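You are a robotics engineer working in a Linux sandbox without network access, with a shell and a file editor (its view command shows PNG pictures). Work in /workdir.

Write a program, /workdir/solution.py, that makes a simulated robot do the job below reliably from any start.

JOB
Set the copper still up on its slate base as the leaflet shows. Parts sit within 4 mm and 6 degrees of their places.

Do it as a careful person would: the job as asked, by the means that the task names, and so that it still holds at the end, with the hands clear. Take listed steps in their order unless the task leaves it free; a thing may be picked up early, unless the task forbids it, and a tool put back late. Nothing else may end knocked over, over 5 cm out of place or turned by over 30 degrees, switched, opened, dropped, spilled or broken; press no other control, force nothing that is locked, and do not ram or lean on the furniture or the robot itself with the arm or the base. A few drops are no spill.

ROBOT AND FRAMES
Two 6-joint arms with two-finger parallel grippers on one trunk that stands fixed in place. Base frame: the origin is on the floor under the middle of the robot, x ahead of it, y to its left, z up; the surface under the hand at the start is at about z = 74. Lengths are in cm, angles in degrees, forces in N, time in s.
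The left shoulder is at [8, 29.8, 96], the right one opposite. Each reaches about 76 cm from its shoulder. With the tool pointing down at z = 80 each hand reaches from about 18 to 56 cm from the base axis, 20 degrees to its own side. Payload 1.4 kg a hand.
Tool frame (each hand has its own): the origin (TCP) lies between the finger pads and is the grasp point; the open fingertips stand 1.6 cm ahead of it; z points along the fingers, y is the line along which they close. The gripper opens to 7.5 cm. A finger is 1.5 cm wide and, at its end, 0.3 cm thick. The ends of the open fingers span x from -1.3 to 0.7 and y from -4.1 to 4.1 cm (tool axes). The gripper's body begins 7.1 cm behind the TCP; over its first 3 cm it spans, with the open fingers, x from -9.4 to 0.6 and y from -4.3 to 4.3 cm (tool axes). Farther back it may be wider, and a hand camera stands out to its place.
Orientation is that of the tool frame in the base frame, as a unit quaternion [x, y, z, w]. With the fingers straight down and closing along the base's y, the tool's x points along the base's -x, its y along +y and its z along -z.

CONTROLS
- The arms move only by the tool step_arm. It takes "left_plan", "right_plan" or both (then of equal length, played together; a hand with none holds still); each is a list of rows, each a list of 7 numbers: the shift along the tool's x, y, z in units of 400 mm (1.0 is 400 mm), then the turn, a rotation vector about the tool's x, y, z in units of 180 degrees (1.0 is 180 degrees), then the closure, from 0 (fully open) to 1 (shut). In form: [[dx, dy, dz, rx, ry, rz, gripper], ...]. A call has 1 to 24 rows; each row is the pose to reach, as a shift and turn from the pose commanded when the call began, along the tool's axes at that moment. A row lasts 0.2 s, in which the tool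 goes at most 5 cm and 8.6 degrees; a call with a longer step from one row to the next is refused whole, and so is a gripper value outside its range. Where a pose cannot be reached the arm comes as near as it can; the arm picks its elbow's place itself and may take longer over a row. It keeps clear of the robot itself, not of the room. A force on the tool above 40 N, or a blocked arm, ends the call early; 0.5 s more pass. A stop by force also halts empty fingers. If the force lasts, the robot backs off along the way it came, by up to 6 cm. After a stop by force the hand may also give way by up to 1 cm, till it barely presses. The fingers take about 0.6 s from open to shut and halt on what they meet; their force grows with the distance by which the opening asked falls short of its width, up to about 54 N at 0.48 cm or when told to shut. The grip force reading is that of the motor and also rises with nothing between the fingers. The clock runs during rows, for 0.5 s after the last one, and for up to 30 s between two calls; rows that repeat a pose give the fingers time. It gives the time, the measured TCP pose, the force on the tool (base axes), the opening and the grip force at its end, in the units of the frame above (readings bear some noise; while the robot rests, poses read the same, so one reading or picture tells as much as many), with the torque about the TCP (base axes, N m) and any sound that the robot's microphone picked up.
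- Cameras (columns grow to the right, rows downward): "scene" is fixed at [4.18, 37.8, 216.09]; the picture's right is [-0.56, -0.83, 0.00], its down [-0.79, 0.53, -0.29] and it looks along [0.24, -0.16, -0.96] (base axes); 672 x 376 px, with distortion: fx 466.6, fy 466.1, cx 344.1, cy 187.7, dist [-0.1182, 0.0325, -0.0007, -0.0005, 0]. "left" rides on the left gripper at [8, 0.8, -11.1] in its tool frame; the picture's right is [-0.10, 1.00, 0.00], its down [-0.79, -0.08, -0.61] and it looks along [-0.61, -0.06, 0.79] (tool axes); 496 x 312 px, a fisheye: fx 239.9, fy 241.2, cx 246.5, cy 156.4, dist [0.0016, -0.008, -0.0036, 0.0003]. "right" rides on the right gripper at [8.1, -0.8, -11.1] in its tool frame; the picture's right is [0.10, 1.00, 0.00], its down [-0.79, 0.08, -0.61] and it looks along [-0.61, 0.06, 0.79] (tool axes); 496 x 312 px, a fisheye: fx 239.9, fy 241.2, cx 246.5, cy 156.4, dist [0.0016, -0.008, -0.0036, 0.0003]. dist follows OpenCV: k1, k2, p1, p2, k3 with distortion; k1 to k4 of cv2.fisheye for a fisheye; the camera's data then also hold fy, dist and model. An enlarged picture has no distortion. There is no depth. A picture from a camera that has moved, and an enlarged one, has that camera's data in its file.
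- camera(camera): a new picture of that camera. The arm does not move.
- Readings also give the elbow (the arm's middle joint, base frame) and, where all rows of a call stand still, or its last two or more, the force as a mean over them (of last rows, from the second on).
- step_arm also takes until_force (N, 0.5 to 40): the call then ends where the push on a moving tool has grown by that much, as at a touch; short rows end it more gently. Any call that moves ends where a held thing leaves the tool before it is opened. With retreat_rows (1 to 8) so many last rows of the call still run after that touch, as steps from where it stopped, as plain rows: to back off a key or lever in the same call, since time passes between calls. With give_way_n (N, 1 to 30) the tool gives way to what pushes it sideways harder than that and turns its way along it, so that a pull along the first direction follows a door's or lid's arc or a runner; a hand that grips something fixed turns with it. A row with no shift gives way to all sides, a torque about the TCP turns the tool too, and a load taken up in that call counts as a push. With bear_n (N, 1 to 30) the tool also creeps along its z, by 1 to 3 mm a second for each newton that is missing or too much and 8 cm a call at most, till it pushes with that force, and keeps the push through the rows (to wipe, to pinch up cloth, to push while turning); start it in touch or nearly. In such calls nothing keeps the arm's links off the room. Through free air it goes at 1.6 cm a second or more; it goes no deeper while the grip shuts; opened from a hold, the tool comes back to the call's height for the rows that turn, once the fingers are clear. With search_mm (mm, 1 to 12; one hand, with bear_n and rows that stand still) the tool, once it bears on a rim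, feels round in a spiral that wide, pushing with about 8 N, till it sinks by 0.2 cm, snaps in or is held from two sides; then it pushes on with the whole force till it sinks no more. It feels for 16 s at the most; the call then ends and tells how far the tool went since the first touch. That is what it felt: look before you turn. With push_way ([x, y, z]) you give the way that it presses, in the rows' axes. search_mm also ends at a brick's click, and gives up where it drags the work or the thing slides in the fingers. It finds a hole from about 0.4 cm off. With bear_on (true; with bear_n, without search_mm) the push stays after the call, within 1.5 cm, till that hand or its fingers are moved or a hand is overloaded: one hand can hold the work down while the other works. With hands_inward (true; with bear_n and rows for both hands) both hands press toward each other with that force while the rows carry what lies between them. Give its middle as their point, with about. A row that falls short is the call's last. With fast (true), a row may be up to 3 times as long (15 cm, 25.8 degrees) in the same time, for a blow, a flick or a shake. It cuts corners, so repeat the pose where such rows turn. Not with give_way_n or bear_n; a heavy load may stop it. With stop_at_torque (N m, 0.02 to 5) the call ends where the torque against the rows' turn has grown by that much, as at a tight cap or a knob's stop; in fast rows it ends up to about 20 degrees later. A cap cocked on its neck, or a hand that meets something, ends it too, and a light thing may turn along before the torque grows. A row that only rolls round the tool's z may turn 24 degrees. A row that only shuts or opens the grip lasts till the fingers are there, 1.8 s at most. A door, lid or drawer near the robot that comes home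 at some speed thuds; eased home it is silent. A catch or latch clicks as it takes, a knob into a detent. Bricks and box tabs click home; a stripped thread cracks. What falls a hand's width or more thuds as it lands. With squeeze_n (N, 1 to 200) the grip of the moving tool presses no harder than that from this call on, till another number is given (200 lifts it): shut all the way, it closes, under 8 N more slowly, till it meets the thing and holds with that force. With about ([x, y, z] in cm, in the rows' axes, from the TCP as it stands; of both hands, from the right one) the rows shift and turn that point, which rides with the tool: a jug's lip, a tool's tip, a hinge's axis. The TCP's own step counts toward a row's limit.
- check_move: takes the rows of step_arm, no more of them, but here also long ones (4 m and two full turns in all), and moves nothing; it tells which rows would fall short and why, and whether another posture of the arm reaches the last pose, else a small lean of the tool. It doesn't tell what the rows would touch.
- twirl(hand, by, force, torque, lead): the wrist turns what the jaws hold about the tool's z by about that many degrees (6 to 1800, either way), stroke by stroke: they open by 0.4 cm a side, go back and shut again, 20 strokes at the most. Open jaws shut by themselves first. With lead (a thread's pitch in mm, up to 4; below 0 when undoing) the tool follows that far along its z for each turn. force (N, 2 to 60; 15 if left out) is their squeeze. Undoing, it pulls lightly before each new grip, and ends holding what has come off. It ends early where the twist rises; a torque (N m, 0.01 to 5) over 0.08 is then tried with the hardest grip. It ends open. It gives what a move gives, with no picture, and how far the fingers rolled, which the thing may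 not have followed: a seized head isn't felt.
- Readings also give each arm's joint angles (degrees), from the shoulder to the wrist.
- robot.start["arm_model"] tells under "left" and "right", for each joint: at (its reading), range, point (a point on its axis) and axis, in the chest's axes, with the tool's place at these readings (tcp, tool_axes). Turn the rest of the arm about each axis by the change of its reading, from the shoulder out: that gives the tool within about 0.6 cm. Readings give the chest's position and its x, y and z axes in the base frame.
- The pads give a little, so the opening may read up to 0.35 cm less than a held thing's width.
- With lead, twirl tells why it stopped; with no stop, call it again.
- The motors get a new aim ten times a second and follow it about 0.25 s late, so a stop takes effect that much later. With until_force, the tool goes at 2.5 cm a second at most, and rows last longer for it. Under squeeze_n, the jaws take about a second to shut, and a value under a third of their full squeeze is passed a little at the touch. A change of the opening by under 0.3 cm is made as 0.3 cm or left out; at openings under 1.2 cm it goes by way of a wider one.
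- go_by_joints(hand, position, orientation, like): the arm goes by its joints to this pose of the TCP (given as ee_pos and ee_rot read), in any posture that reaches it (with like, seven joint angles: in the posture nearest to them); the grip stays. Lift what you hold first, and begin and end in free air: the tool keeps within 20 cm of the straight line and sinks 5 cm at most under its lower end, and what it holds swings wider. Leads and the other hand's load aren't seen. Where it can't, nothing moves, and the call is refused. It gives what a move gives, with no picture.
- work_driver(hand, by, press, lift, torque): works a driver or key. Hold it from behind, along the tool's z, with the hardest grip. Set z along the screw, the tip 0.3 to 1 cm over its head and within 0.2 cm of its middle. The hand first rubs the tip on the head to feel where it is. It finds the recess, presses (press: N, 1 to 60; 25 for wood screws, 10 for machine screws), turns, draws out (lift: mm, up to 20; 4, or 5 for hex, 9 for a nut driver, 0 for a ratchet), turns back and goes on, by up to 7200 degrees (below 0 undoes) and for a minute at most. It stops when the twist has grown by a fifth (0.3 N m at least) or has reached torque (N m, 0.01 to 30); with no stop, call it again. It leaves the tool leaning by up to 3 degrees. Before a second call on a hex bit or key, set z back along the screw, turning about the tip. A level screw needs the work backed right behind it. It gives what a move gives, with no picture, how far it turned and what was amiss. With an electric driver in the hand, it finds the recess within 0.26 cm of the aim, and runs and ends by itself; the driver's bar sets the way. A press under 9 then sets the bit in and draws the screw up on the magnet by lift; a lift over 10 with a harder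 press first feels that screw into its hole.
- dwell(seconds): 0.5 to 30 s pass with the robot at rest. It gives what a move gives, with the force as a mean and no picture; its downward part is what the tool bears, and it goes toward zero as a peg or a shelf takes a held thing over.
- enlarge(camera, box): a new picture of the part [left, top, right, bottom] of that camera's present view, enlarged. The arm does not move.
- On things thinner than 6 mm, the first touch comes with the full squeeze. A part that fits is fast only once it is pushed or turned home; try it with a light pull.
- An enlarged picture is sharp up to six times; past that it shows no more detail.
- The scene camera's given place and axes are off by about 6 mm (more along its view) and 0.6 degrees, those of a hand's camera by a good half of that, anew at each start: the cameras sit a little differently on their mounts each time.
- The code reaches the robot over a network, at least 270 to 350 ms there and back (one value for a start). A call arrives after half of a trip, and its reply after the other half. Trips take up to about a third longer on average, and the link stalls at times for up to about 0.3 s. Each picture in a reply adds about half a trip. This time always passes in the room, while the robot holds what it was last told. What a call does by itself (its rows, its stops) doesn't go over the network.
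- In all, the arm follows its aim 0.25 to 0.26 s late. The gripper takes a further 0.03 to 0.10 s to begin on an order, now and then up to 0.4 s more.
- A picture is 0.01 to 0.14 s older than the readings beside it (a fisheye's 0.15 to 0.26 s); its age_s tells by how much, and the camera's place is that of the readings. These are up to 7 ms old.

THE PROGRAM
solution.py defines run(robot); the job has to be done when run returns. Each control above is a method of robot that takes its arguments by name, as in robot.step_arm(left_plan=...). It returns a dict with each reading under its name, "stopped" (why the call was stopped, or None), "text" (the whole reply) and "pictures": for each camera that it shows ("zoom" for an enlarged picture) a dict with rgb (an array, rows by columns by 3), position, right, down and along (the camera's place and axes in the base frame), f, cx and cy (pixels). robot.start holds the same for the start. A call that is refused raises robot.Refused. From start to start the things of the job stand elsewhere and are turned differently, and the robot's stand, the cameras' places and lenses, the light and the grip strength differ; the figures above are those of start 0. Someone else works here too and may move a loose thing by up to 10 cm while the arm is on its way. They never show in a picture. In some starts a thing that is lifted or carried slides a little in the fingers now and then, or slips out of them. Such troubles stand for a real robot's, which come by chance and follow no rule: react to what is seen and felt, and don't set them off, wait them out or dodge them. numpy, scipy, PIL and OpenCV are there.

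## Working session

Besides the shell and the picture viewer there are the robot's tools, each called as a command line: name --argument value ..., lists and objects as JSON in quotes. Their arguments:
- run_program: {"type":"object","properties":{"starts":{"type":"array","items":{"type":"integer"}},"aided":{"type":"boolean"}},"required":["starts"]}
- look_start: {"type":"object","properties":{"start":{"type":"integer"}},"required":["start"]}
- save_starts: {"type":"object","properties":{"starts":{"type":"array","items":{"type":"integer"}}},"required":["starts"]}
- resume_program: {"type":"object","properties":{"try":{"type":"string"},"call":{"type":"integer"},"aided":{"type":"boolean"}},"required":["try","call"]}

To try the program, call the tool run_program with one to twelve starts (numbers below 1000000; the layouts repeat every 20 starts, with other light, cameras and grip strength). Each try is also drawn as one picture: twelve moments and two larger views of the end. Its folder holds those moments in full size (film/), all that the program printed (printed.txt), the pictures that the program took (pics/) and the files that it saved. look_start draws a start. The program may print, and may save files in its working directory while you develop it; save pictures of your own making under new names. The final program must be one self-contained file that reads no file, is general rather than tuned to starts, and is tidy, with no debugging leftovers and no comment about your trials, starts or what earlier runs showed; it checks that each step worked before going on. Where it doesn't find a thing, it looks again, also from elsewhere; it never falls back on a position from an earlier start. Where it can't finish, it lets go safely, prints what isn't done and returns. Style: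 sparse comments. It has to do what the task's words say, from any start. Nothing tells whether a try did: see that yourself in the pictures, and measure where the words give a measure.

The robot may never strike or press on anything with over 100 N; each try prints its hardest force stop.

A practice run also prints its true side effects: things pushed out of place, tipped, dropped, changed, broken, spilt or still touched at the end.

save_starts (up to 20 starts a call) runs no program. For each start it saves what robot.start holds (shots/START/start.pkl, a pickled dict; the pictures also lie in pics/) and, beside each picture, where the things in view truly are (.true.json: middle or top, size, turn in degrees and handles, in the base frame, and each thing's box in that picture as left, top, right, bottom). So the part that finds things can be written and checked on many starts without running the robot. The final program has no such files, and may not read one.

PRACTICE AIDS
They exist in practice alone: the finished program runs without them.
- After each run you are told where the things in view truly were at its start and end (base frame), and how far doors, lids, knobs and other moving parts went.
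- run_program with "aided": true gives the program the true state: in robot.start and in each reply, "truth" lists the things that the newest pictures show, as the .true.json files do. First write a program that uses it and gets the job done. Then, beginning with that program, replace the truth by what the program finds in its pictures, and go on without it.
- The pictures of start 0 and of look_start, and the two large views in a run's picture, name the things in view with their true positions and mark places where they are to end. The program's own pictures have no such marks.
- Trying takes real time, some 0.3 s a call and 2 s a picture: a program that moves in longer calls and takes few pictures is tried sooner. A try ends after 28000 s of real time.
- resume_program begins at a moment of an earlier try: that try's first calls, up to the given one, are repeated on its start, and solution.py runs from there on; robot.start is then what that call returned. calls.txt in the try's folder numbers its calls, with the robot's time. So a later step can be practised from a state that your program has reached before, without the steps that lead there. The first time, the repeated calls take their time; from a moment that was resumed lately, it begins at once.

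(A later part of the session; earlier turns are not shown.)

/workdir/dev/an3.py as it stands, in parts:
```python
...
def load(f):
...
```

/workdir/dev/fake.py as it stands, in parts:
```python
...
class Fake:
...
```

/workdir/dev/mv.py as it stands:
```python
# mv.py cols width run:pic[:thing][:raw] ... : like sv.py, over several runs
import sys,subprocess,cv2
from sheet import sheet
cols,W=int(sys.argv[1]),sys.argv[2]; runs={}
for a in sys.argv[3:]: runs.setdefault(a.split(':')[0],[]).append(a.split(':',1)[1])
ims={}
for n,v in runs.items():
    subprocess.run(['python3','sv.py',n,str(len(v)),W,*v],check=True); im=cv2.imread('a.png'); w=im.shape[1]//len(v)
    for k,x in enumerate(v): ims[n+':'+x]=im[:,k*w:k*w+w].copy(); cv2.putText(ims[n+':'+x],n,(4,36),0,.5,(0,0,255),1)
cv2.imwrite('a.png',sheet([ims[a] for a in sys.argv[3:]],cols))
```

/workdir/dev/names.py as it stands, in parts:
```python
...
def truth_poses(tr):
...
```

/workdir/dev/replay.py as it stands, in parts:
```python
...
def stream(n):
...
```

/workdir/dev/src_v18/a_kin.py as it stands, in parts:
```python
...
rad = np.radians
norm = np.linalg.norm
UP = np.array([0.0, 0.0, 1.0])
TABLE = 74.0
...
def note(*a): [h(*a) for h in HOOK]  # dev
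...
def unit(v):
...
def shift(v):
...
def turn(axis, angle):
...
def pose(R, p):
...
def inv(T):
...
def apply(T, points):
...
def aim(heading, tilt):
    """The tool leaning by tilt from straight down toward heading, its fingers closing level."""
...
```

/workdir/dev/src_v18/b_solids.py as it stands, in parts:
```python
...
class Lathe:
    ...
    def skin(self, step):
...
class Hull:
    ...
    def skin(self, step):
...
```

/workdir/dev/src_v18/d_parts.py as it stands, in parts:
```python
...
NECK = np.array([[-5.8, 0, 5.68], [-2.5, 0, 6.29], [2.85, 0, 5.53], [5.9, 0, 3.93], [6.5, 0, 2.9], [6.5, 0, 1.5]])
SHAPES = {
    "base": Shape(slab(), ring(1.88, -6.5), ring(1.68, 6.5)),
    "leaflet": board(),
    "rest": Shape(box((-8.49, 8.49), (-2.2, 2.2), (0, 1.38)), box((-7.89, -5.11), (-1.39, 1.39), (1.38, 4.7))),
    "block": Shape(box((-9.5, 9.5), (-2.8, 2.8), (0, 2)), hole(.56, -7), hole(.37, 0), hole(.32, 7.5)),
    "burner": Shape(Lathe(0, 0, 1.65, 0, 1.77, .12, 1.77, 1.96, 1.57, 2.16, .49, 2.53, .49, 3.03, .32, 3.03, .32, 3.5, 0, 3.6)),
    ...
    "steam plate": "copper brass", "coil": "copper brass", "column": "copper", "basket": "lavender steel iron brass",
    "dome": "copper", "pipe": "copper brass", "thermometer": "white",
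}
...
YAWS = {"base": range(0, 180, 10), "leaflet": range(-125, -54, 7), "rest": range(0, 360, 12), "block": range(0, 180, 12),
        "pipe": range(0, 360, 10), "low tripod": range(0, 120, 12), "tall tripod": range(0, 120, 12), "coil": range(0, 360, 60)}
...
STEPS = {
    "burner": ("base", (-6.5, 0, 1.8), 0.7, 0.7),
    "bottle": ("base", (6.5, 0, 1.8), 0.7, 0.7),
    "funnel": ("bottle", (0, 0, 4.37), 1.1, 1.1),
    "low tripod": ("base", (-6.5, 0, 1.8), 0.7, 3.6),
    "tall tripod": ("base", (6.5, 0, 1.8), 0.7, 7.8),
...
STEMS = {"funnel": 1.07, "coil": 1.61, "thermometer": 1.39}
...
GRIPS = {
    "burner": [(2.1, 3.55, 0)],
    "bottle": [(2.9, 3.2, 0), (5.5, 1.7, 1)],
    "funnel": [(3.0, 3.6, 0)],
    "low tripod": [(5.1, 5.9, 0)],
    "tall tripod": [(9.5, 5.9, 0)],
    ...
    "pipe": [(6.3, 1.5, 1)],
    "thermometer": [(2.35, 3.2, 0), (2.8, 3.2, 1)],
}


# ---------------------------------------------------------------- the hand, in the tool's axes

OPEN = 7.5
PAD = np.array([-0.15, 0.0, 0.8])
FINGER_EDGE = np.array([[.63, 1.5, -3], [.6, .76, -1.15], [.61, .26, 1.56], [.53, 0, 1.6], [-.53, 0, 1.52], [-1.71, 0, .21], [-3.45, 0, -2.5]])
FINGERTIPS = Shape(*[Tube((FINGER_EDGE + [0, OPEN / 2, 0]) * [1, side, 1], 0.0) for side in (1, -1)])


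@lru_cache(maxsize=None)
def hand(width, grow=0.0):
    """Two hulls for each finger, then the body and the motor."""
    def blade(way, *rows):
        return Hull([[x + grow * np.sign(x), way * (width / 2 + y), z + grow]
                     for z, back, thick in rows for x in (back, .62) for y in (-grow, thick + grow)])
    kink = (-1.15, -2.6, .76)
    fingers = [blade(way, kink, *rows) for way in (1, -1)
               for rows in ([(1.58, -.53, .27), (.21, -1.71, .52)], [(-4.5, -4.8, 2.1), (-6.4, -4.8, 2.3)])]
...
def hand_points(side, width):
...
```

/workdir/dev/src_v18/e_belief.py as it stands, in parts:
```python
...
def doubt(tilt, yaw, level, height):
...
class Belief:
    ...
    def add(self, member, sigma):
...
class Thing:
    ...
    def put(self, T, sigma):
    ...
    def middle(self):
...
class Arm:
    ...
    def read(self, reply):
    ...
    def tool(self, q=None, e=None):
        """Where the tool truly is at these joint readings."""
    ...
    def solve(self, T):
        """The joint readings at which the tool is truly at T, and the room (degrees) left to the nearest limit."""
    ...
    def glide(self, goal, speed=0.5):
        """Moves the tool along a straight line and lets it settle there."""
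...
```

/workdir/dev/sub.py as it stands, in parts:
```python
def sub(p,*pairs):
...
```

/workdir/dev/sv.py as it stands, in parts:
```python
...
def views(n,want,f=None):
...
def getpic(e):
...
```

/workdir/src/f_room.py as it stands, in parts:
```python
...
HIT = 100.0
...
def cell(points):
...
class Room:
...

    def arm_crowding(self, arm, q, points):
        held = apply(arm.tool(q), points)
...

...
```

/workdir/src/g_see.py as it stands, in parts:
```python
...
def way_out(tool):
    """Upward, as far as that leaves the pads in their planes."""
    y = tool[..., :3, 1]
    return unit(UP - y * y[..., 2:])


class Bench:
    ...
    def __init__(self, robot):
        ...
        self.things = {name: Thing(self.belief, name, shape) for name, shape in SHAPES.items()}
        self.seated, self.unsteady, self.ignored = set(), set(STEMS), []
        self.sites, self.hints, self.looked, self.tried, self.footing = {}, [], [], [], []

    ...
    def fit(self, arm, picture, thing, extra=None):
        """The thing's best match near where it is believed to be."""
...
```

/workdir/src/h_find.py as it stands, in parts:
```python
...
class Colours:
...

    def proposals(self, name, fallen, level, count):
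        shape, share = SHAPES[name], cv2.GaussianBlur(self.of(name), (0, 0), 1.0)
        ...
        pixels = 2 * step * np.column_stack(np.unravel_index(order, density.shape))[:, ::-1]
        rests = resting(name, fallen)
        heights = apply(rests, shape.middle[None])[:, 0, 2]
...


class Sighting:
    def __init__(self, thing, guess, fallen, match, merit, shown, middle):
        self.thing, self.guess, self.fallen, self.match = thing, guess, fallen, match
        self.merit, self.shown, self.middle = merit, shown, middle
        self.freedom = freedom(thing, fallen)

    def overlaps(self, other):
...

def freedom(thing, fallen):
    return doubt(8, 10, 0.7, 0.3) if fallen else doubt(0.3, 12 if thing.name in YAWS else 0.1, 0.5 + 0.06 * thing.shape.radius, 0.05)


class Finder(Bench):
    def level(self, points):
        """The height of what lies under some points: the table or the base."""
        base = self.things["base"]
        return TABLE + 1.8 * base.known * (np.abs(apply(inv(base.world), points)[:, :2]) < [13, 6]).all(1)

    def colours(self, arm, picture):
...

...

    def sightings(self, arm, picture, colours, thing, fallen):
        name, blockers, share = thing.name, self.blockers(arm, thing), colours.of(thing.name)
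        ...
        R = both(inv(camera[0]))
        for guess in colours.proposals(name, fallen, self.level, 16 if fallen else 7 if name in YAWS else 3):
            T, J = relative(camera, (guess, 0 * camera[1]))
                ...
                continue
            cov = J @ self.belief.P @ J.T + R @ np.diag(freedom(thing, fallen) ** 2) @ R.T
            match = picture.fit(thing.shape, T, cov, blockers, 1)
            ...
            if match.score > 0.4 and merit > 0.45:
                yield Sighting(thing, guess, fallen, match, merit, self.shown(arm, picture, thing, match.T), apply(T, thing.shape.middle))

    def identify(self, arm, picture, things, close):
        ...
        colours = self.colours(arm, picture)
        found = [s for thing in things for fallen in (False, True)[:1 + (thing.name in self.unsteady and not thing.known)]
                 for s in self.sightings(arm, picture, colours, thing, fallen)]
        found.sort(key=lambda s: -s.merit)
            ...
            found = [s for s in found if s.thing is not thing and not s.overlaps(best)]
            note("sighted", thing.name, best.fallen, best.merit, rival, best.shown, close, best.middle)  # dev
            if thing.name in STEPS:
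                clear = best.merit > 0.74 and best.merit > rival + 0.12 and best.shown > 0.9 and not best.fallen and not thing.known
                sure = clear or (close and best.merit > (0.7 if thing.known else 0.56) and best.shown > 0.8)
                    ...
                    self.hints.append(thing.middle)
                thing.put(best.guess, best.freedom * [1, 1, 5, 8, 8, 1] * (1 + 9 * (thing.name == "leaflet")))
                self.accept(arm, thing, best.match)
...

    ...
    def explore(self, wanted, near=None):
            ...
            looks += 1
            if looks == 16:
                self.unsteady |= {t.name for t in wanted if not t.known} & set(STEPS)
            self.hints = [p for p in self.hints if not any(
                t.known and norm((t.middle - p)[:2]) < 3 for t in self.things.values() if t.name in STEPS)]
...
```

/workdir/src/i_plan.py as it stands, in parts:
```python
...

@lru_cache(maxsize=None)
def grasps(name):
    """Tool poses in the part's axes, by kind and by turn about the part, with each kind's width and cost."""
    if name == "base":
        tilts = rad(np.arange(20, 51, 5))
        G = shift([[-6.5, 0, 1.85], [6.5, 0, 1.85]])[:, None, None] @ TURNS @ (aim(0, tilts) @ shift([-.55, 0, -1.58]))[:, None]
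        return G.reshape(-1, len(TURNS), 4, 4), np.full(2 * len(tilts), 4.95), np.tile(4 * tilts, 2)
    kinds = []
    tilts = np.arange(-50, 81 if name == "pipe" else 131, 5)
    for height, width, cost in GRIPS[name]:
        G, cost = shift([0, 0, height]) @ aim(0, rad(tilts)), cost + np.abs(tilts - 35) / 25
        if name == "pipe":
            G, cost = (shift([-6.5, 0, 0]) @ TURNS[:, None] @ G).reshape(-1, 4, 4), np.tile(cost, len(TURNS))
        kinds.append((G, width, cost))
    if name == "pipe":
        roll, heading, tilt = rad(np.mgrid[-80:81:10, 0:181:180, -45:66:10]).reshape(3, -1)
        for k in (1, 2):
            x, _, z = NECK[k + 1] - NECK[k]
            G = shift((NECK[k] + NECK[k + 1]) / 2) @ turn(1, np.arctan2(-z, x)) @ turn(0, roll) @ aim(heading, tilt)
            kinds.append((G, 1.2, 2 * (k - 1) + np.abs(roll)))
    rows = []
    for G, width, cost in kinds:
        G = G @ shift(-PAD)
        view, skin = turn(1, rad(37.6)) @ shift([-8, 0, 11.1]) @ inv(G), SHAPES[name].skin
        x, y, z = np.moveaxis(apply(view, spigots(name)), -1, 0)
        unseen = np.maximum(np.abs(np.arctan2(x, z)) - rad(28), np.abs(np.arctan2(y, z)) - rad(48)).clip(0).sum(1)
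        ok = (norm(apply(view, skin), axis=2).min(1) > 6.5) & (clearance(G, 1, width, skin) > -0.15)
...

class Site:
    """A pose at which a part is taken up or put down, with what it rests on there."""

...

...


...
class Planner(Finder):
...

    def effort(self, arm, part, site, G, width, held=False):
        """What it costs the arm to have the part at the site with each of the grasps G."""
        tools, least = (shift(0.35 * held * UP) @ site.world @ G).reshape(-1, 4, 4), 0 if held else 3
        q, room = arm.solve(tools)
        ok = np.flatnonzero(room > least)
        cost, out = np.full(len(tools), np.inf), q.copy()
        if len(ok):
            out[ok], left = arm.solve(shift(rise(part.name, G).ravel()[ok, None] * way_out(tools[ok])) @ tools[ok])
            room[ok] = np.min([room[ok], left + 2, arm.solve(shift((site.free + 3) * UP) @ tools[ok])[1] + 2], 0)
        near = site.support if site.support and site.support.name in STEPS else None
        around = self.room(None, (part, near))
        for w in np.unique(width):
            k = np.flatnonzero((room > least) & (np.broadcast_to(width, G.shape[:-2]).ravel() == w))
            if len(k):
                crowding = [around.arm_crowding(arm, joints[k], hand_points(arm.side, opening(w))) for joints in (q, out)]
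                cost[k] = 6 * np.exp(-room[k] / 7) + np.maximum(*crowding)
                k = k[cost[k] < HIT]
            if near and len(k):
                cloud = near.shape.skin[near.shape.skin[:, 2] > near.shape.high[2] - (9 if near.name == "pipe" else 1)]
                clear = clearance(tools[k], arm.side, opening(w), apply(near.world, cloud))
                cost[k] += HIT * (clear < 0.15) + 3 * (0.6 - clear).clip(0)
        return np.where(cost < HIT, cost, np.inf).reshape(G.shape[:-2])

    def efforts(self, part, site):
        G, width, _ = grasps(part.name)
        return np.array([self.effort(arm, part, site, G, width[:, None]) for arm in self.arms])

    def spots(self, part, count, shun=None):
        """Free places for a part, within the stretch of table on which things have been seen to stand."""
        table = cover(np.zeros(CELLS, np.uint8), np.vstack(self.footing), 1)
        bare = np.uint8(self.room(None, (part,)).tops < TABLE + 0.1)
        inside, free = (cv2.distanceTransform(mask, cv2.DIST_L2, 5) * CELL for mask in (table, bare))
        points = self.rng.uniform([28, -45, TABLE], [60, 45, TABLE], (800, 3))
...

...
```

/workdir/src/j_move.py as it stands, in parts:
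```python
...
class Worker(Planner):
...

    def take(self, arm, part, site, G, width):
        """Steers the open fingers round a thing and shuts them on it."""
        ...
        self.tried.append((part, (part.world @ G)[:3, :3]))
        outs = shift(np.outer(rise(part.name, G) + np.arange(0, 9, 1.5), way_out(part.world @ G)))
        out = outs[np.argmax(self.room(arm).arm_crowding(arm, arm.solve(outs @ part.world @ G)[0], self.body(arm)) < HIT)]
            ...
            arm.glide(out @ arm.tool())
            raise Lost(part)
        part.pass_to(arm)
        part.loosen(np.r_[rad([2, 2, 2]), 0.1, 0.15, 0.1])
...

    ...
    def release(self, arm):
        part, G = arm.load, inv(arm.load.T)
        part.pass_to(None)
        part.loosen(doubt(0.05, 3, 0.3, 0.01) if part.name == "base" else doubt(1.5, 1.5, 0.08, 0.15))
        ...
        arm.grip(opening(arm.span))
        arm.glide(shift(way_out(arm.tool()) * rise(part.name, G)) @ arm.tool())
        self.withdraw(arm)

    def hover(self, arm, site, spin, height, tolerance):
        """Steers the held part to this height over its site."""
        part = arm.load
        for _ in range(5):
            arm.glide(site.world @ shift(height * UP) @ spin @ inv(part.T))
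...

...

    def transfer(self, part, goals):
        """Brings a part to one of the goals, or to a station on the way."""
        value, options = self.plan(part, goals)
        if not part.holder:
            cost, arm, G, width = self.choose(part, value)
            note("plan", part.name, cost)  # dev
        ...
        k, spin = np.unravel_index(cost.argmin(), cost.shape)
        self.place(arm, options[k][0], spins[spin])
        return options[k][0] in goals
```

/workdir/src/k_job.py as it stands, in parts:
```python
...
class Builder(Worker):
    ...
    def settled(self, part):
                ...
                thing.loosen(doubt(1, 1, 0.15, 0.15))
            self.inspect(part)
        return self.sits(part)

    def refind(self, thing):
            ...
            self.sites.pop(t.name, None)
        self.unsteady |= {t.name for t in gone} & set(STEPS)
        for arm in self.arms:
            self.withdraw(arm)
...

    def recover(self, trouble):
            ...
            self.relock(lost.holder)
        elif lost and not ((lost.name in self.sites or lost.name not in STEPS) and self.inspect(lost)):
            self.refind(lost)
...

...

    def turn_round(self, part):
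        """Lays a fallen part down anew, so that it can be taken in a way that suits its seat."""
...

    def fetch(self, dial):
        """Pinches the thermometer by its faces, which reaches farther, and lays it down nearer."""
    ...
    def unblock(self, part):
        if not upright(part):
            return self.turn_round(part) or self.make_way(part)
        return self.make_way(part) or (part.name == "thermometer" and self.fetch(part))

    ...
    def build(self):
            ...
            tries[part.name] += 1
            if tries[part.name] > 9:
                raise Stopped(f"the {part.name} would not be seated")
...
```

View /workdir/dev/a.png

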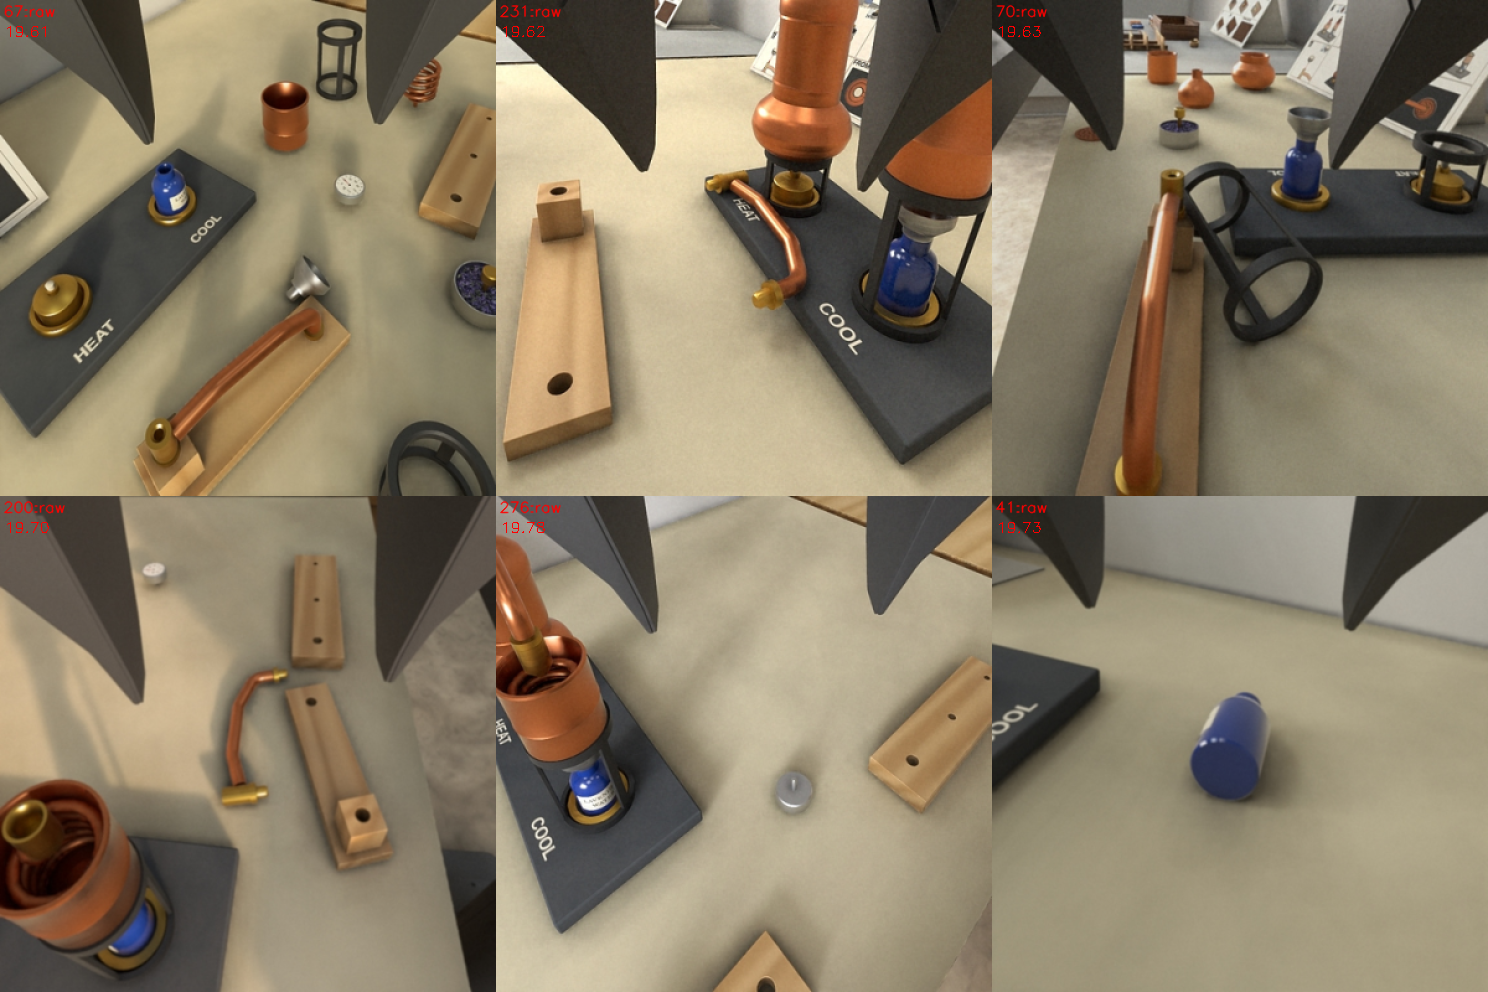

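```bash
cd /workdir/dev; python3 - <<'E'
from names import *
for name in STEPS:
    shape=SHAPES[name]; a=np.arange(0,360,1); tilts=turn(0,rad(a)); c=shape.skin.mean(0)
    h=-apply(tilts,shape.corners-c)[...,2].min(1); out=[]
    for k in range(0,181 if name!='pipe' else 360):
        if h[k]<=h[k-1] and h[k]<=h[(k+1)%360]:
            i=k
            while h[i-1]>=h[i]: i-=1
            j=k
            while h[(j+1)%360]>=h[j%360]: j+=1
            out.append(f'{k}(-{k-i},+{j-k} d{min(h[i],h[j%360])-h[k]:.2f})')
    print(name,c.round(1),' '.join(out),len(grasps(name)[0]))
E
python3 - <<'E'
import sys; sys.path.insert(0,'/workdir/dev')
from replay import *
from collections import defaultdict
D=defaultdict(set)
for d in sorted(glob.glob('/workdir/runs/01[4-9]*')):
    n=str(int(d.split('/')[-1][:3]))+'.'+d.split('start')[1]; prev={}
    try:
      for e in stream(n):
        if e[0]=='pic' and e[4]:
            for t in e[4]:
                key=(tuple(t['centre']),t['tilt'])
                if t['tilt']>15 and t['foot_top_z'][0]<74.1 and prev.get(t['name'])==key: D[t['name']].add(t['tilt'])
                prev[t['name']]=key
    except Exception as x: print(n,x)
for k,v in D.items(): print(k,sorted(v))
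E
```

```text
burner [-0.   0.   1.2] 0(-58,+59 d0.85) 90(-31,+23 d0.15) 133(-20,+47 d0.12) 37
bottle [-0.1  0.   2.4] 0(-32,+32 d0.43) 90(-58,+74 d1.30) 180(-16,+16 d0.11) 73
funnel [-0.  0.  2.] 0(-10,+11 d0.03) 60(-49,+65 d0.67) 180(-55,+54 d0.91) 37
low tripod [0.  0.1 3.2] 0(-42,+44 d1.11) 90(-46,+36 d0.72) 180(-54,+52 d1.42) 37
tall tripod [0.  0.2 5.3] 0(-28,+31 d0.70) 90(-59,+55 d2.38) 180(-35,+32 d0.80) 32
pot [-0.   0.   2.9] 0(-68,+69 d1.21) 72(-3,+12 d0.01) 112(-28,+30 d0.23) 180(-38,+38 d0.98) 35
bucket [-0.   0.   3.2] 0(-34,+34 d0.66) 89(-55,+54 d1.01) 180(-37,+37 d0.93) 37
steam plate [-0.   0.   0.5] 0(-79,+79 d2.01) 127(-48,+39 d0.47) 180(-14,+13 d0.06) 34
coil [-0.1 -0.   4.8] 0(-2,+2 d0.00) 90(-88,+80 d2.54) 180(-10,+10 d0.07) 35
column [-0.   0.   2.8] 0(-40,+40 d0.87) 89(-49,+48 d0.83) 180(-43,+43 d1.12) 37
basket [-0.   0.   1.3] 0(-66,+66 d1.38) 90(-24,+20 d0.16) 129(-19,+41 d0.13) 180(-10,+9 d0.04) 34
dome [-0.1  0.   2.2] 0(-47,+47 d1.03) 59(-12,+5 d0.01) 123(-59,+44 d0.52) 180(-13,+13 d0.10) 72
pipe [-0.1  0.   4.7] 0(-6,+6 d0.02) 90(-84,+73 d1.76) 180(-17,+16 d0.10) 270(-74,+84 d1.78) 761
thermometer [-0.1  0.   2. ] 0(-3,+4 d0.00) 46(-42,+27 d0.18) 90(-17,+20 d0.07) 180(-70,+69 d0.99) 74
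15.0 [Errno 2] No such file or directory: '/workdir/runs/015_start0/log.pkl'
15.21 [Errno 2] No such file or directory: '/workdir/runs/015_start21/log.pkl'
15.42 [Errno 2] No such file or directory: '/workdir/runs/015_start42/log.pkl'
bottle funnel [60, 61]
cooling coil [90]
blue bottle [89, 91]
cooling bucket [90]
dial thermometer [46, 180]
steam plate [49, 50, 51, 64]
swan-neck pipe [95]
copper column [90]
tall tripod [82]
low tripod [90, 180]
```

```bash
cd /workdir/dev; cat > fl2.py <<'E'
from sv import *
def scores(n,name,lo,hi,most=14):
    P,S=views(n,range(lo,hi)); out=[]; sh=SHAPES[name]
    for k in sorted(S):
        s=S[k]
        if name not in s['things'] or k not in P: continue
        back=inv(s['cam']); T=back@s['things'][name]; d=norm(apply(T,sh.middle))
        if d>36: continue
        pic=getpic(P[k]); bl=[(SHAPES[m],back@W) for m,W in s['things'].items() if m!=name]+[(hand(round(w,1),.1),back@W) for W,w in s['tools'].values()]
        cov=np.diag([.03]*3+[.2]*3)**2
        a=pic.fit(sh,T,cov,bl); b=pic.fit(sh,T@shift(sh.middle)@turn(1,np.pi)@shift(-sh.middle),cov,bl)
        if a.count>300: out.append(f'{a.score*100:.0f}{(b.score-a.score)*100:+.0f}')
        if len(out)>=most: break
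    print(n,name,' '.join(out))
if __name__=='__main__':
    scores('19.69','low tripod',85,135); scores('19.69','low tripod',1,54); scores('19.63','tall tripod',68,80); scores('19.63','tall tripod',1,62)
    scores('19.78','low tripod',60,110); scores('19.70','tall tripod',66,100); scores('19.62','bucket',115,140); scores('19.62','column',175,200); scores('19.61','low tripod',1,40); scores('19.67','low tripod',1,80);scores('19.67','column',1,160)
E
python3 fl2.py; rm -f a.png; python3 mv.py 3 330 19.69:90:"low tripod":raw 19.69:95:"low tripod":raw 19.69:48:"low tripod":raw
```

```text
19.69 low tripod 44+24 33+26 34+25 45+23 37+25 36+26 42+25 38+30 38+30 24+40 24+40 41+22 30+45 32+43
19.69 low tripod 67-26 66-34 68-34 66-36
19.63 tall tripod 58-21 64-22 64-23
19.63 tall tripod 67-24 59-10 58-28 57-24 57-23
19.78 low tripod 77-31 76-30 79-39 79-28 71-29 71-35 72-32 73-33 74-25 74-27 68-27 75-34 74-34 74-33
19.70 tall tripod 59-18 58-21 58-26 59-26 59-27 59-24 57-29 61-25 61-26 62-26 64-23 62-20 63-20 60-20
19.62 bucket 76-35 76-43 62-14 55-10 53-21 58-23 56-24 58-24 52-19 55-27 56-27 54-29 53-27 55-22
19.62 column 60-34 63-38 74-46 74-47 75-48 72-46 60-32 56-20 50-22 50-23 46-18 50-23 50-29 50-29
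19.61 low tripod 75-29 77-31 74-28 76-30 74-32 77-38 69-29 71-34 72-34 71-34 71-35 71-31
19.67 low tripod 61-19 62-22 56-23 58-27 49-20 51-22 50-21 47-22 48-22 46-22 45-20
19.67 column 65-37 73-46 68-42 59-33 58-33 60-31 69-35 63-34 61-24 64-26 67-22 73-25 71-45 64-34Traceback (most recent call last):
  File "/workdir/dev/sv.py", line 24, in <module>
    u=pic.project(apply(items[a[1]][1],SHAPES[a[1]].corners)); c=(u.min(0)+u.max(0))/2; r=(u.max(0)-u.min(0)).max()*.58; z=W/2/r
                        ~~~~~^^^^^^
KeyError: 'low tripod'
Traceback (most recent call last):
  File "/workdir/dev/mv.py", line 8, in <module>
    subprocess.run(['python3','sv.py',n,str(len(v)),W,*v],check=True); im=cv2.imread('a.png'); w=im.shape[1]//len(v)
    ~~~~~~~~~~~~~~^^^^^^^^^^^^^^^^^^^^^^^^^^^^^^^^^^^^^^^^^^^^^^^^^^^
subprocess.CalledProcessError: Command '['python3', 'sv.py', '19.69', '3', '330', '90:low tripod:raw', '95:low tripod:raw', '48:low tripod:raw']' returned non-zero exit status 1.
```

View /workdir/dev/a.png

```text
The path /workdir/dev/a.png does not exist. Please provide a valid path.
```

```bash
cd /workdir/dev; python3 - <<'E'
from sub import sub
import re
sub('d_parts.py',
('''    "thermometer": [(2.35, 3.2, 0), (2.8, 3.2, 1)],
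}
''','''    "thermometer": [(2.35, 3.2, 0), (2.8, 3.2, 1)],
}

# Heights and widths at which a fallen part can be pinched to shift it or turn it over.
HOLDS = {
    "burner": [(1.0, 3.55)],
    "bottle": [(0.6, 3.2), (2.6, 3.2), (5.1, 1.7)],
    "funnel": [(0.4, 0.95), (1.2, 1.8), (2.9, 3.6)],
    "low tripod": [(0.4, 5.9), (5.0, 5.9)],
    "tall tripod": [(0.4, 5.9), (9.4, 5.9)],
    "pot": [(0.3, 4.3), (6.1, 5.7)],
    "bucket": [(1.1, 5.6), (3.6, 5.6), (6.3, 5.6)],
    "steam plate": [(0.1, 4.9), (2.1, 1.3)],
    "coil": [(2.9, 4.7), (6.0, 4.7), (9.0, 1.7)],
    "column": [(1.2, 5.6), (3.2, 5.6), (5.2, 5.6)],
    "basket": [(1.1, 4.9), (3.9, 1.3)],
    "dome": [(1.6, 5.9), (5.4, 1.7)],
    "thermometer": [(2.1, 3.2)],
}
'''),
('''"thermometer": "white",''','''"thermometer": "white steel",'''))
sub('f_room.py',
('''    def arm_crowding(self, arm, q, points):''','''    def grazing(self, points):
        """The crowding of fingertips that may go right up to things."""
        depth = (self.tops[cell(points)] - points[..., 2]).max(-1)
        return HIT * (depth > -0.05) + self.crowding(points).clip(None, 7)

    def arm_crowding(self, arm, q, points):'''))
sub('g_see.py',
('''    """Upward, as far as that leaves the pads in their planes."""
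    y = tool[..., :3, 1]
    return unit(UP - y * y[..., 2:])''','''    """Upward as far as that leaves the pads in their planes, and backward where these lie flat."""
    y, z = tool[..., :3, 1], tool[..., :3, 2]
    return unit(UP - y * y[..., 2:] - 6 * z * y[..., 2:] ** 4)'''),
('''self.seated, self.unsteady, self.ignored = set(), set(STEMS), []''','''self.seated, self.ignored = set(), []'''))
s=open('../src/h_find.py').read()
a=s.index('@lru_cache(maxsize=None)\ndef resting'); b=s.index('@lru_cache(maxsize=None)\ndef probes')
s=s[:a]+'''@lru_cache(maxsize=None)
def stances(name):
    """The tilts (degrees) other than upright at which a part lies still on a level top."""
    shape = SHAPES[name]
    height = -apply(turn(0, rad(np.arange(0, 200, 2))), shape.corners - shape.skin.mean(0))[..., 2].min(1)
    return [90, 270] if name == "pipe" else [2 * k for k in range(8, 91) if height[k] == height[k - 7:k + 8].min()]


def laid(name, turns):
    """Poses with these turns that touch a level top, the middle over the origin."""
    shape, poses = SHAPES[name], turns.reshape(-1, 4, 4).copy()
    poses[:, :3, 3] = -apply(poses, shape.middle[None])[:, 0]
    poses[:, 2, 3] -= apply(poses, shape.corners)[..., 2].min(1)
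    return poses


@lru_cache(maxsize=None)
def resting(name, tilt):
    """The poses to try for a thing at this tilt."""
    yaws = turn(2, rad(YAWS.get(name, [0])))
    if tilt % 180:
        return laid(name, turn(2, rad(np.arange(0, 360, 15)))[:, None] @ turn(0, rad(tilt)) @ (yaws[:1] if name == "pipe" else yaws[::2]))
    return shift(0.4 * (name == "pipe") * UP) @ laid(name, yaws @ turn(0, rad(tilt)))


'''+s[b:]
open('../src/h_find.py','w').write(s)
sub('h_find.py',
('def proposals(self, name, fallen, level, count):','def proposals(self, name, tilt, level, count):'),
('rests = resting(name, fallen)','rests = resting(name, tilt)'),
('''    def __init__(self, thing, guess, fallen, match, merit, shown, middle):
        self.thing, self.guess, self.fallen, self.match = thing, guess, fallen, match
        self.merit, self.shown, self.middle = merit, shown, middle
        self.freedom = freedom(thing, fallen)
''','''    def __init__(self, thing, guess, tilt, match, merit, shown, middle):
        self.thing, self.guess, self.tilt, self.match = thing, guess, tilt, match
        self.merit, self.shown, self.middle = merit, shown, middle
'''),
('''def freedom(thing, fallen):
    return doubt(8, 10, 0.7, 0.3) if fallen else''','''def freedom(thing, tilt):
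    return doubt(8, 10, 0.7, 0.3) if tilt % 180 else'''),
('''class Finder(Bench):
''','''class Finder(Bench):
    def __init__(self, robot):
        super().__init__(robot)
        self.tilts = {name: [0] + stances(name)[:name in STEMS] for name in SHAPES}

'''),
('''def sightings(self, arm, picture, colours, thing, fallen):''','''def sightings(self, arm, picture, colours, thing, tilt):'''),
('''colours.proposals(name, fallen, self.level, 16 if fallen else 7''','''colours.proposals(name, tilt, self.level, 12 if tilt % 180 else 7'''),
('''np.diag(freedom(thing, fallen) ** 2)''','''np.diag(freedom(thing, tilt) ** 2)'''),
('''yield Sighting(thing, guess, fallen,''','''yield Sighting(thing, guess, tilt,'''),
('''        found = [s for thing in things for fallen in (False, True)[:1 + (thing.name in self.unsteady and not thing.known)]
                 for s in self.sightings(arm, picture, colours, thing, fallen)]''',
'''        found = [s for thing in things for tilt in ([0] if thing.known else self.tilts[thing.name])
                 for s in self.sightings(arm, picture, colours, thing, tilt)]'''),
('''note("sighted", thing.name, best.fallen,''','''note("sighted", thing.name, str(best.tilt),'''),
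('''best.shown > 0.9 and not best.fallen and not thing.known''','''best.shown > 0.9 and not thing.known
                clear &= best.tilt == 0 and 180 not in self.tilts[thing.name]'''),
('''best.freedom * [1, 1, 5, 8, 8, 1]''','''freedom(thing, best.tilt) * [1, 1, 5, 8, 8, 1]'''),
('''            if looks == 16:
                self.unsteady |= {t.name for t in wanted if not t.known} & set(STEPS)
''','''            for name in {t.name for t in wanted if not t.known} & set(STEPS):
                if near is not None or looks > 15:
                    leaning = range(20, 350 if name == "pipe" else 170, 25) if looks > 8 and looks % 3 else []
                    self.tilts[name] = [0, *stances(name), *leaning]
'''))
s=open('../src/i_plan.py').read()
a=s.index('@lru_cache(maxsize=None)\ndef grasps'); b=s.index('class Site:')
s=s[:a]+'''def pinches(name, spare):
    """Tool poses with their origins at the pinch, with widths and costs."""
    if name == "pipe":
        roll, heading, tilt = rad(np.mgrid[-100:101:10, 0:181:180, -45:66:10]).reshape(3, -1)
        for k, cost in enumerate((4, 0, 2, 7)):
            x, _, z = NECK[k + 1] - NECK[k]
            G = shift((NECK[k] + NECK[k + 1]) / 2) @ turn(1, np.arctan2(-z, x)) @ turn(0, roll) @ aim(heading, tilt)
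            yield G, 1.2, cost + np.abs(roll)
            flat = np.abs(roll) > rad(75)
            for back in (0.25, 0.5):
                yield G[flat] @ shift(-back * UP), 1.2, cost + np.abs(roll[flat]) + 8 * back
    elif spare:
        tilts = rad(np.arange(-180, 180, 10))
        for height, width in HOLDS[name]:
            for back in (0, 0.45):
                yield shift(height * UP) @ aim(0, tilts) @ shift(-back * UP), width, 0 * tilts + 5 * back + 4 * (width < 1)
        return
    tilts = np.arange(-50, 81 if name == "pipe" else 131, 5)
    for height, width, cost in GRIPS[name]:
        G, cost = shift(height * UP) @ aim(0, rad(tilts)), cost + np.abs(tilts - 35) / 25
        if name == "pipe":
            G, cost = (shift([-6.5, 0, 0]) @ TURNS[:, None] @ G).reshape(-1, 4, 4), np.tile(cost, len(TURNS))
        yield G, width, cost


@lru_cache(maxsize=None)
def grasps(name, spare=False):
    """Tool poses in the part's axes, by kind and by turn about the part, with each kind's width and cost.
    The spare ones serve only to move it about the table."""
    if name == "base":
        tilts = rad(np.arange(20, 51, 5))
        G = shift([[-6.5, 0, 1.85], [6.5, 0, 1.85]])[:, None, None] @ TURNS @ (aim(0, tilts) @ shift([-.55, 0, -1.58]))[:, None]
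        return G.reshape(-1, len(TURNS), 4, 4), np.full(2 * len(tilts), 4.95), np.tile(4 * tilts, 2)
    rows = []
    for G, width, cost in pinches(name, spare):
        G = G @ shift(-PAD)
        view, skin = turn(1, rad(37.6)) @ shift([-8, 0, 11.1]) @ inv(G), SHAPES[name].skin
        x, y, z = np.moveaxis(apply(view, spigots(name)), -1, 0)
        unseen = np.maximum(np.abs(np.arctan2(x, z)) - rad(28), np.abs(np.arctan2(y, z)) - rad(48)).clip(0).sum(1)
        ok = (norm(apply(view, skin), axis=2).min(1) > 6.5) & (clearance(G, 1, width, skin) > -0.15)
        if name == "pipe" and width > 1.3:
            ok &= clearance(G, 1, width, skin[skin[:, 0] > -5.6]) > 0.3
        ways = -G[:, :3, 2] if spare else way_out(G)
        for back in (0, 2, 4.5):
            ok[ok] = clearance(shift(back * ways[ok]) @ G[ok], 1, opening(width), skin) > 0.25
        rows.append((G[ok], np.full(ok.sum(), width), (cost + 6 * unseen * (not spare))[ok]))
    G, width, cost = map(np.concatenate, zip(*rows))
    return (G[:, None] if name == "pipe" else TURNS @ G[:, None]), width, cost


def rise(name, T, tool):
    """How far the hand must draw back to be well clear of a part at T."""
    return np.maximum(apply(T, SHAPES[name].corners)[:, 2].max() - tool[..., 2, 3], 0) + 4.0


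'''+s[b:]
a=s.index('    def effort(self'); b=s.index('    def spots(self')
s=s[:a]+'''    def effort(self, arm, part, site, G, width, held=False):
        """What it costs the arm to have the part at the site with each of the grasps G."""
        T, least = shift(0.35 * held * UP) @ site.world, 0 if held else 3
        tools, width = (T @ G).reshape(-1, 4, 4), np.broadcast_to(width, G.shape[:-2]).ravel()
        near = site.support if site.support and site.support.name in STEPS else None
        around, cost = self.room(None, (part, near)), np.full(len(tools), np.inf)
        for w in np.unique(width):
            points, k = hand_points(arm.side, opening(w)), np.flatnonzero(width == w)
            k = k[(tools[k, 2, :3] @ points[::4].T).min(1) + tools[k, 2, 3] > TABLE]
            k = k[arm.solve(tools[k])[1] > least] if len(k) else k
            if not len(k):
                continue
            q, room = arm.solve(tools[k])
            out, left = arm.solve(shift(rise(part.name, T, tools[k])[:, None] * way_out(tools[k])) @ tools[k])
            room = np.min([room, left + 2, arm.solve(shift((site.free + 3) * UP) @ tools[k])[1] + 2], 0)
            tips = (points[:, 2] > -1.2) & (not upright(site))
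            crowding = around.arm_crowding(arm, q, points[~tips])
            if tips.any():
                crowding += around.grazing(apply(tools[k], points[tips]))
            cost[k] = 6 * np.exp(-room.clip(0) / 7) + np.maximum(crowding, around.arm_crowding(arm, out, points)) + HIT * (room <= least)
            k = k[cost[k] < HIT]
            if near and len(k):
                cloud = near.shape.skin[near.shape.skin[:, 2] > near.shape.high[2] - (9 if near.name == "pipe" else 1)]
                clear = clearance(tools[k], arm.side, opening(w), apply(near.world, cloud))
                cost[k] += HIT * (clear < 0.15) + 3 * (0.6 - clear).clip(0)
        return np.where(cost < HIT, cost, np.inf).reshape(G.shape[:-2])

    def efforts(self, part, site, spare=False):
        G, width, _ = grasps(part.name, spare)
        return np.array([self.effort(arm, part, site, G, width[:, None]) for arm in self.arms])

'''+s[b:]
s+='''
    def detour(self, part, value):
        """The same for the spare grasps, by way of poses on the table from which the part can be taken anew."""
        name, own = part.name, grasps(part.name, True)[2][:, None]
        poses = [laid(name, TURNS[::3 if tilt % 180 else 36] @ turn(0, rad(tilt)))
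                 for tilt in stances(name) + [0] * (name != "pipe" and name not in STEMS)]
        sites = [Site(None, spot.world @ T) for spot in self.spots(part, 5) for T in np.concatenate(poses)]
        onward = np.array([(self.efforts(part, site) + value).min() for site in sites])
        tables = np.array([self.efforts(part, site, True).min(-1, keepdims=True) for site in sites])
        for _ in range(3 if sites else 0):
            value = (tables + onward[:, None, None, None]).min(0) + own + 10
            onward = np.minimum(onward, (tables + value).min((1, 2, 3)))
        return value if sites else np.inf, list(zip(sites, onward))
'''
open('../src/i_plan.py','w').write(s)
sub('j_move.py',
('''    def take(self, arm, part, site, G, width):''','''    def retreat(self, arm, part, tool, width):
        """The way out for the open hand: as nearly upward as the part allows."""
        ways, cloud = unit(way_out(tool) - np.outer([0, 0.5, 1.5, 9], tool[:3, 2])), apply(part.world, part.shape.skin)
        clear = [clearance(shift(np.outer([1, 2, 3, 4.5], way)) @ tool, arm.side, opening(width), cloud).min() for way in ways]
        return ways[np.argmax(np.minimum(clear, 0.15))]

    def take(self, arm, part, site, G, width):'''),
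('''        outs = shift(np.outer(rise(part.name, G) + np.arange(0, 9, 1.5), way_out(part.world @ G)))''',
'''        lengths = rise(part.name, part.world, part.world @ G) + np.arange(0, 9, 1.5)
        outs = shift(np.outer(lengths, self.retreat(arm, part, part.world @ G, width)))'''),
('''        part, G = arm.load, inv(arm.load.T)
''','''        part = arm.load
'''),
('''arm.glide(shift(way_out(arm.tool()) * rise(part.name, G)) @ arm.tool())''','''arm.glide(shift(self.retreat(arm, part, arm.tool(), arm.span) * rise(part.name, part.world, arm.tool())) @ arm.tool())'''),
('''    def transfer(self, part, goals):
        """Brings a part to one of the goals, or to a station on the way."""
        value, options = self.plan(part, goals)
        if not part.holder:
            cost, arm, G, width = self.choose(part, value)''','''    def transfer(self, part, goals, spare=False):
        """Brings a part to one of the goals, or to a station on the way; with a spare grasp, to another pose on the table."""
        value, options = self.plan(part, goals)
        if spare:
            value, options = self.detour(part, value)
        if not part.holder:
            cost, arm, G, width = self.choose(part, value, grasps(part.name, spare)[:2])'''),
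('''        self.place(arm, options[k][0], spins[spin])
        return options[k][0] in goals''','''        site, spin = options[k][0], spins[spin]
        if spare:
            site, spin = Site(None, shift(site.T[:3, 3])), pose(site.T[:3, :3], np.zeros(3)) @ spin
        self.place(arm, site, spin)
        return site in goals'''))
s=open('../src/k_job.py').read()
a=s.index('    def turn_round'); b=s.index('    def fetch')
s=s[:a]+'''    def shunt(self, part):
        """Lays a part down anew, so that it can be taken in a way that suits its seat."""
        with suppress(Blocked):
            self.transfer(part, [self.seat(part)], spare=True)
            return True

'''+s[b:]
open('../src/k_job.py','w').write(s)
sub('k_job.py',
('''            return self.turn_round(part) or self.make_way(part)
        return self.make_way(part) or (part.name == "thermometer" and self.fetch(part))''',
'''            return self.shunt(part) or self.make_way(part)
        return self.make_way(part) or (part.name == "thermometer" and self.fetch(part)) or self.shunt(part)'''),
('''        self.unsteady |= {t.name for t in gone} & set(STEPS)
''',''),
('''        elif lost and not ((lost.name in self.sites or lost.name not in STEPS) and self.inspect(lost)):''',
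'''        elif lost and not ((lost.name not in STEPS or self.origin(lost).support) and self.inspect(lost)):'''),
('''tries[part.name] > 9:''','''tries[part.name] > 14:'''),
('''                        self.inspect(part)
            except Stopped''','''                        raise Lost(part)
            except Stopped'''))
sub('i_plan.py',('''@lru_cache(maxsize=None)
def grasps(name, spare=False):''','''@lru_cache(maxsize=None)
def grasps(name, spare):'''))
for f in ('i_plan.py','j_move.py','k_job.py'):
    p='../src/'+f; s=open(p).read(); s=re.sub(r'grasps\((name|part\.name|"base")\)',r'grasps(\1, False)',s); open(p,'w').write(s)
E
cat > cov.py <<'E'
# coverage of the planner over random drop poses
from fake import *
import time,os
def bench(k,upto):
    r=Fake(k); TR=truth_poses(r.start['truth']); b=Builder(r)
    if k%20==11:
        TR['coil']=shift([46.5,-10.2,76.34])@turn(2,rad(8))@turn(1,rad(90)); TR['block']=shift([40.9,-15.5,74])@turn(2,rad(-82))
    for n,T in TR.items(): b.things[n].put(T,doubt(.1,.5,.03,.02))
    b.footing=[apply(t.world,t.shape.corners) for t in b.things.values() if t.known]
    if k%20 in(6,8,15): b.things['base'].T=shift([-{6:1.5,8:7.5,15:3}[k%20],0,0])@b.things['base'].T
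    for n in STEPS:
        if n==upto: break
        t=b.things[n]; t.T=b.seat(t).world; b.seated.add(n)
    for a in b.arms: a.q=a.solve(shift([27,50*a.side,105])@aim(.8*a.side,.35))[0]
    return b
def drop(b,part,rng,tilt):
    p0=part.middle; d=unit((b.seat(part).world[:3,3]-p0)*[1,1,0]); room=b.room(None,(part,)); base=b.things['base']
    for _ in range(200):
        T=laid(part.name,turn(2,rng.uniform(0,7))@turn(0,rad(tilt))@turn(2,0 if part.name=='pipe' else rng.uniform(0,7)))[0]
        p=(p0+d*rng.uniform(2,12))*[1,1,0]+rng.normal(0,[2,2,0]); z=b.level(p[None]+75*UP)[0]
        hit=lambda p:(room.tops[cell(apply(shift(p+z*UP)@T,part.shape.skin))]>apply(shift(p+z*UP)@T,part.shape.skin)[:,2]+.05).any()
        if hit(p): continue
        way=unit(rng.normal(0,[1,1,0])+d)*.25
        for _ in range(int(rng.uniform(0,32))):
            if hit(p+way) or b.level((p+way)[None]+75*UP)[0]!=z: break
            p=p+way
        return shift(p+z*UP)@T
def test(b,part):
    t=time.time(); value=b.plan(part,[b.seat(part)])[0]; c=b.choose(part,value)[0]
    if np.isfinite(c): return f'D{c:.0f}'
    v,opt=b.detour(part,value); H=grasps(part.name,True)[:2]; c=b.choose(part,v,H)[0]
    if np.isfinite(c): return f'S{c:.0f}'+(f'/{time.time()-t:.0f}s' if os.environ.get('T') else '')
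    return 'NOHOLD' if not np.isfinite(b.choose(part,0,H)[0]) else 'NOWAY%d'%len(opt)
if __name__=='__main__':
    N=int(sys.argv[1])
    for name in [n for n in STEPS if any(n.startswith(a) for a in sys.argv[2:])]:
        for tilt in ([0] if name!='pipe' and name not in STEMS else [])+stances(name):
            out=[]
            for i in range(N):
                rng=np.random.default_rng(i*1000+tilt); k=int(rng.integers(20)); b=bench(k,name); part=b.things[name]; T=drop(b,part,rng,tilt)
                if T is None: continue
                part.T=T; r=test(b,part); out.append(r+(f'@{i}({T[0,3]:.0f},{T[1,3]:.0f})' if r[0]=='N' else ''))
            print(name,tilt,' '.join(out),flush=True)
E
T=1 timeout 500 python3 cov.py 3 bottle pipe
```

```text
bottle 0 D1 D2 D1
bottle 90 S20/3s S20/3s S20/3s
bottle 180 S22/3s S19/3s S30/3s
pipe 90 D4 D26 D10
pipe 270 S69/4s D31 D9
```

```bash
cd /workdir/dev; export OMP_NUM_THREADS=1 OPENBLAS_NUM_THREADS=1; (timeout 570 python3 cov.py 12 burner bottle funnel low tall pot > /tmp/c1 2>&1 &); timeout 570 python3 cov.py 12 bucket steam coil column basket dome pipe therm > /tmp/c2 2>&1; while pgrep -f cov.py >/dev/null; do sleep 1; done; cat /tmp/c1 /tmp/c2
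```

```text
burner 0 D3 D5 D3 D3 D3 D3 D3 D6 D3 D3 D3 D3
burner 90 S21 D14 NOHOLD@2(38,21) S24 D8 S25 S20 D6 D5 S24 S18 D14
burner 132 S23 S22 S21 S32 S18 S40 S17 S18 S17 S18 S20 S30
bottle 0 D1 D2 D1 D3 D3 D2 D3 D2 D1 D2 D2 D1
bottle 90 S20 S20 S20 S24 S17 S16 S29 D10 S24 S15 S24 S18
bottle 180 S22 S19 S30 NOHOLD@3(78,-17) S19 S17 S22 S19 S15 S35 S14 S16
funnel 60 D3 D2 D4 D5 D5 D1 S16 S23 D3 D8 D5 D9
funnel 180 NOWAY65@0(55,2) NOWAY65@1(49,-11) NOWAY65@2(50,4) NOWAY65@3(63,-22) NOWAY65@4(48,-9) NOWAY65@5(49,-27) NOWAY65@6(55,6) NOWAY65@7(45,-12) NOHOLD@8(65,2) NOWAY65@9(41,-29) NOWAY65@10(54,-15) NOWAY65@11(48,1)
low tripod 0 D2 D1 D1 D1 D2 D1 D1 D1 D1 D1 D1 D2
low tripod 90 D16 S14 D7 D11 D5 S13 S14 S16 D5 D4 D18 S16
low tripod 180 S16 S17 S14 S16 S15 S14 S16 S16 S15 S17 S17 S13
tall tripod 0 D2 D6 D5 D3 D2 D3 D3 D3 D1 D3 D1 D2
tall tripod 90 D22 D7 S12 S17 S16 S14 D7 S14 D20 D30 D18 D5
tall tripod 180 S17 S14 S15 S16 S14 S14 S17 S14 S13 S19 S16 S14
pot 0 D0 D0 D0 D0 D0 D0 D0 D0 D0 D0 D0 D0
pot 112 D6 D3 S13 D3 D4 S13 S17 S16 S16 D9 S16 S13
pot 180 NOHOLD@0(39,28) NOHOLD@1(57,19) NOHOLD@2(57,21) NOHOLD@3(67,49) NOHOLD@4(54,26) NOHOLD@5(42,16) NOHOLD@6(43,29) NOHOLD@7(60,19) NOHOLD@8(53,35) NOHOLD@9(56,25) NOHOLD@10(50,17) NOHOLD@11(57,27)
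bucket 0 D1 D2 D1 D2 D1 D2 D2 D2 D0 D2 D1 D0
bucket 90 D4 D4 D4 D3 NOHOLD@4(75,-14) S12 D2 S12 D2 S13 D2 D1
bucket 180 S13 S12 S13 S13 S13 S14 S13 S12 S12 S12 S14 S14
steam plate 0 D1 D1 D1 D1 D1 D13 D1 D1 D1 D1 D1 D1
steam plate 128 NOWAY70@0(49,39) NOWAY70@1(43,45) NOWAY70@2(55,18) NOWAY70@3(40,38) NOWAY70@4(48,42) NOWAY70@5(51,21) NOWAY70@6(53,12) NOWAY70@7(48,9) NOWAY70@8(49,21) NOWAY70@9(46,34) NOWAY70@10(51,19) NOWAY70@11(45,35)
steam plate 180 NOWAY70@0(43,36) NOWAY70@1(49,16) NOWAY70@2(40,45) NOWAY70@3(45,44) NOWAY70@4(55,19) NOWAY70@5(50,36) NOWAY70@6(43,40) NOWAY70@7(50,17) NOWAY70@8(41,56) NOWAY70@9(32,26) NOWAY70@10(45,31) NOWAY70@11(37,15)
coil 90 D17 D5 D7 D5 D7 S14 D17 D4 D4 S15 D4 D5
coil 180 S14 S13 S14 S14 S13 S14 S14 S13 S13 S14 S15 S14
column 0 D0 D0 D0 D1 D0 D0 D1 D1 D0 D0 D1 D0
column 90 D7 D4 D2 D1 D2 D3 D7 S12 D2 D3 D3 S12
column 180 S12 S12 S12 S12 S13 S12 S12 S12 S13 S13 S12 S11
basket 0 D0 D1 D1 D1 D0 D1 D1 D1 D1 D1 D1 D1
basket 90 D7 S15 D7 S16 D4 S13 D9 D2 D2 D2 D3 D2
basket 128 S13 S13 S13 S13 S28 S15 S13 S13 S18 S15 S15 S15
basket 180 S13 S14 S13 S15 S14 S13 S13 S13 S13 S13 S13 S12
dome 0 D0 D0 D0 D1 D0 D1 D1 D1 D0 D1 D0 D0
dome 122 D6 D7 D5 D5 D7 S15 D5 S15 D16 S15 D9 S15
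dome 180 S15 S15 S15 S15 S15 S15 S15 S15 S15 S15 S15 S15
pipe 90 D4 D26 D10 D6 D31 D8 D16 NOHOLD@7(41,2) D8 NOWAY120@9(44,2) D8 NOWAY120@11(43,5)
pipe 270 S69 D31 D9 D3 D25 D7 D13 D8 D14 D3 D10 D8
thermometer 46 D3 D6 D5 D3 D4 D12 NOHOLD@6(69,-6) D6 D5 D12 D3 D7
thermometer 90 D22 D10 D5 D3 D11 D6 D22 D3 NOHOLD@8(72,1) D3 D11 D3
thermometer 180 NOWAY125@0(51,-35) NOHOLD@1(66,-1) NOWAY125@2(60,-13) NOWAY125@3(58,-17) NOHOLD@4(65,-2) NOWAY125@5(37,-11) NOWAY125@6(50,-30) NOHOLD@7(65,-7) S24 NOHOLD@9(59,3) NOWAY125@10(35,-8) NOWAY125@11(51,-24)
```

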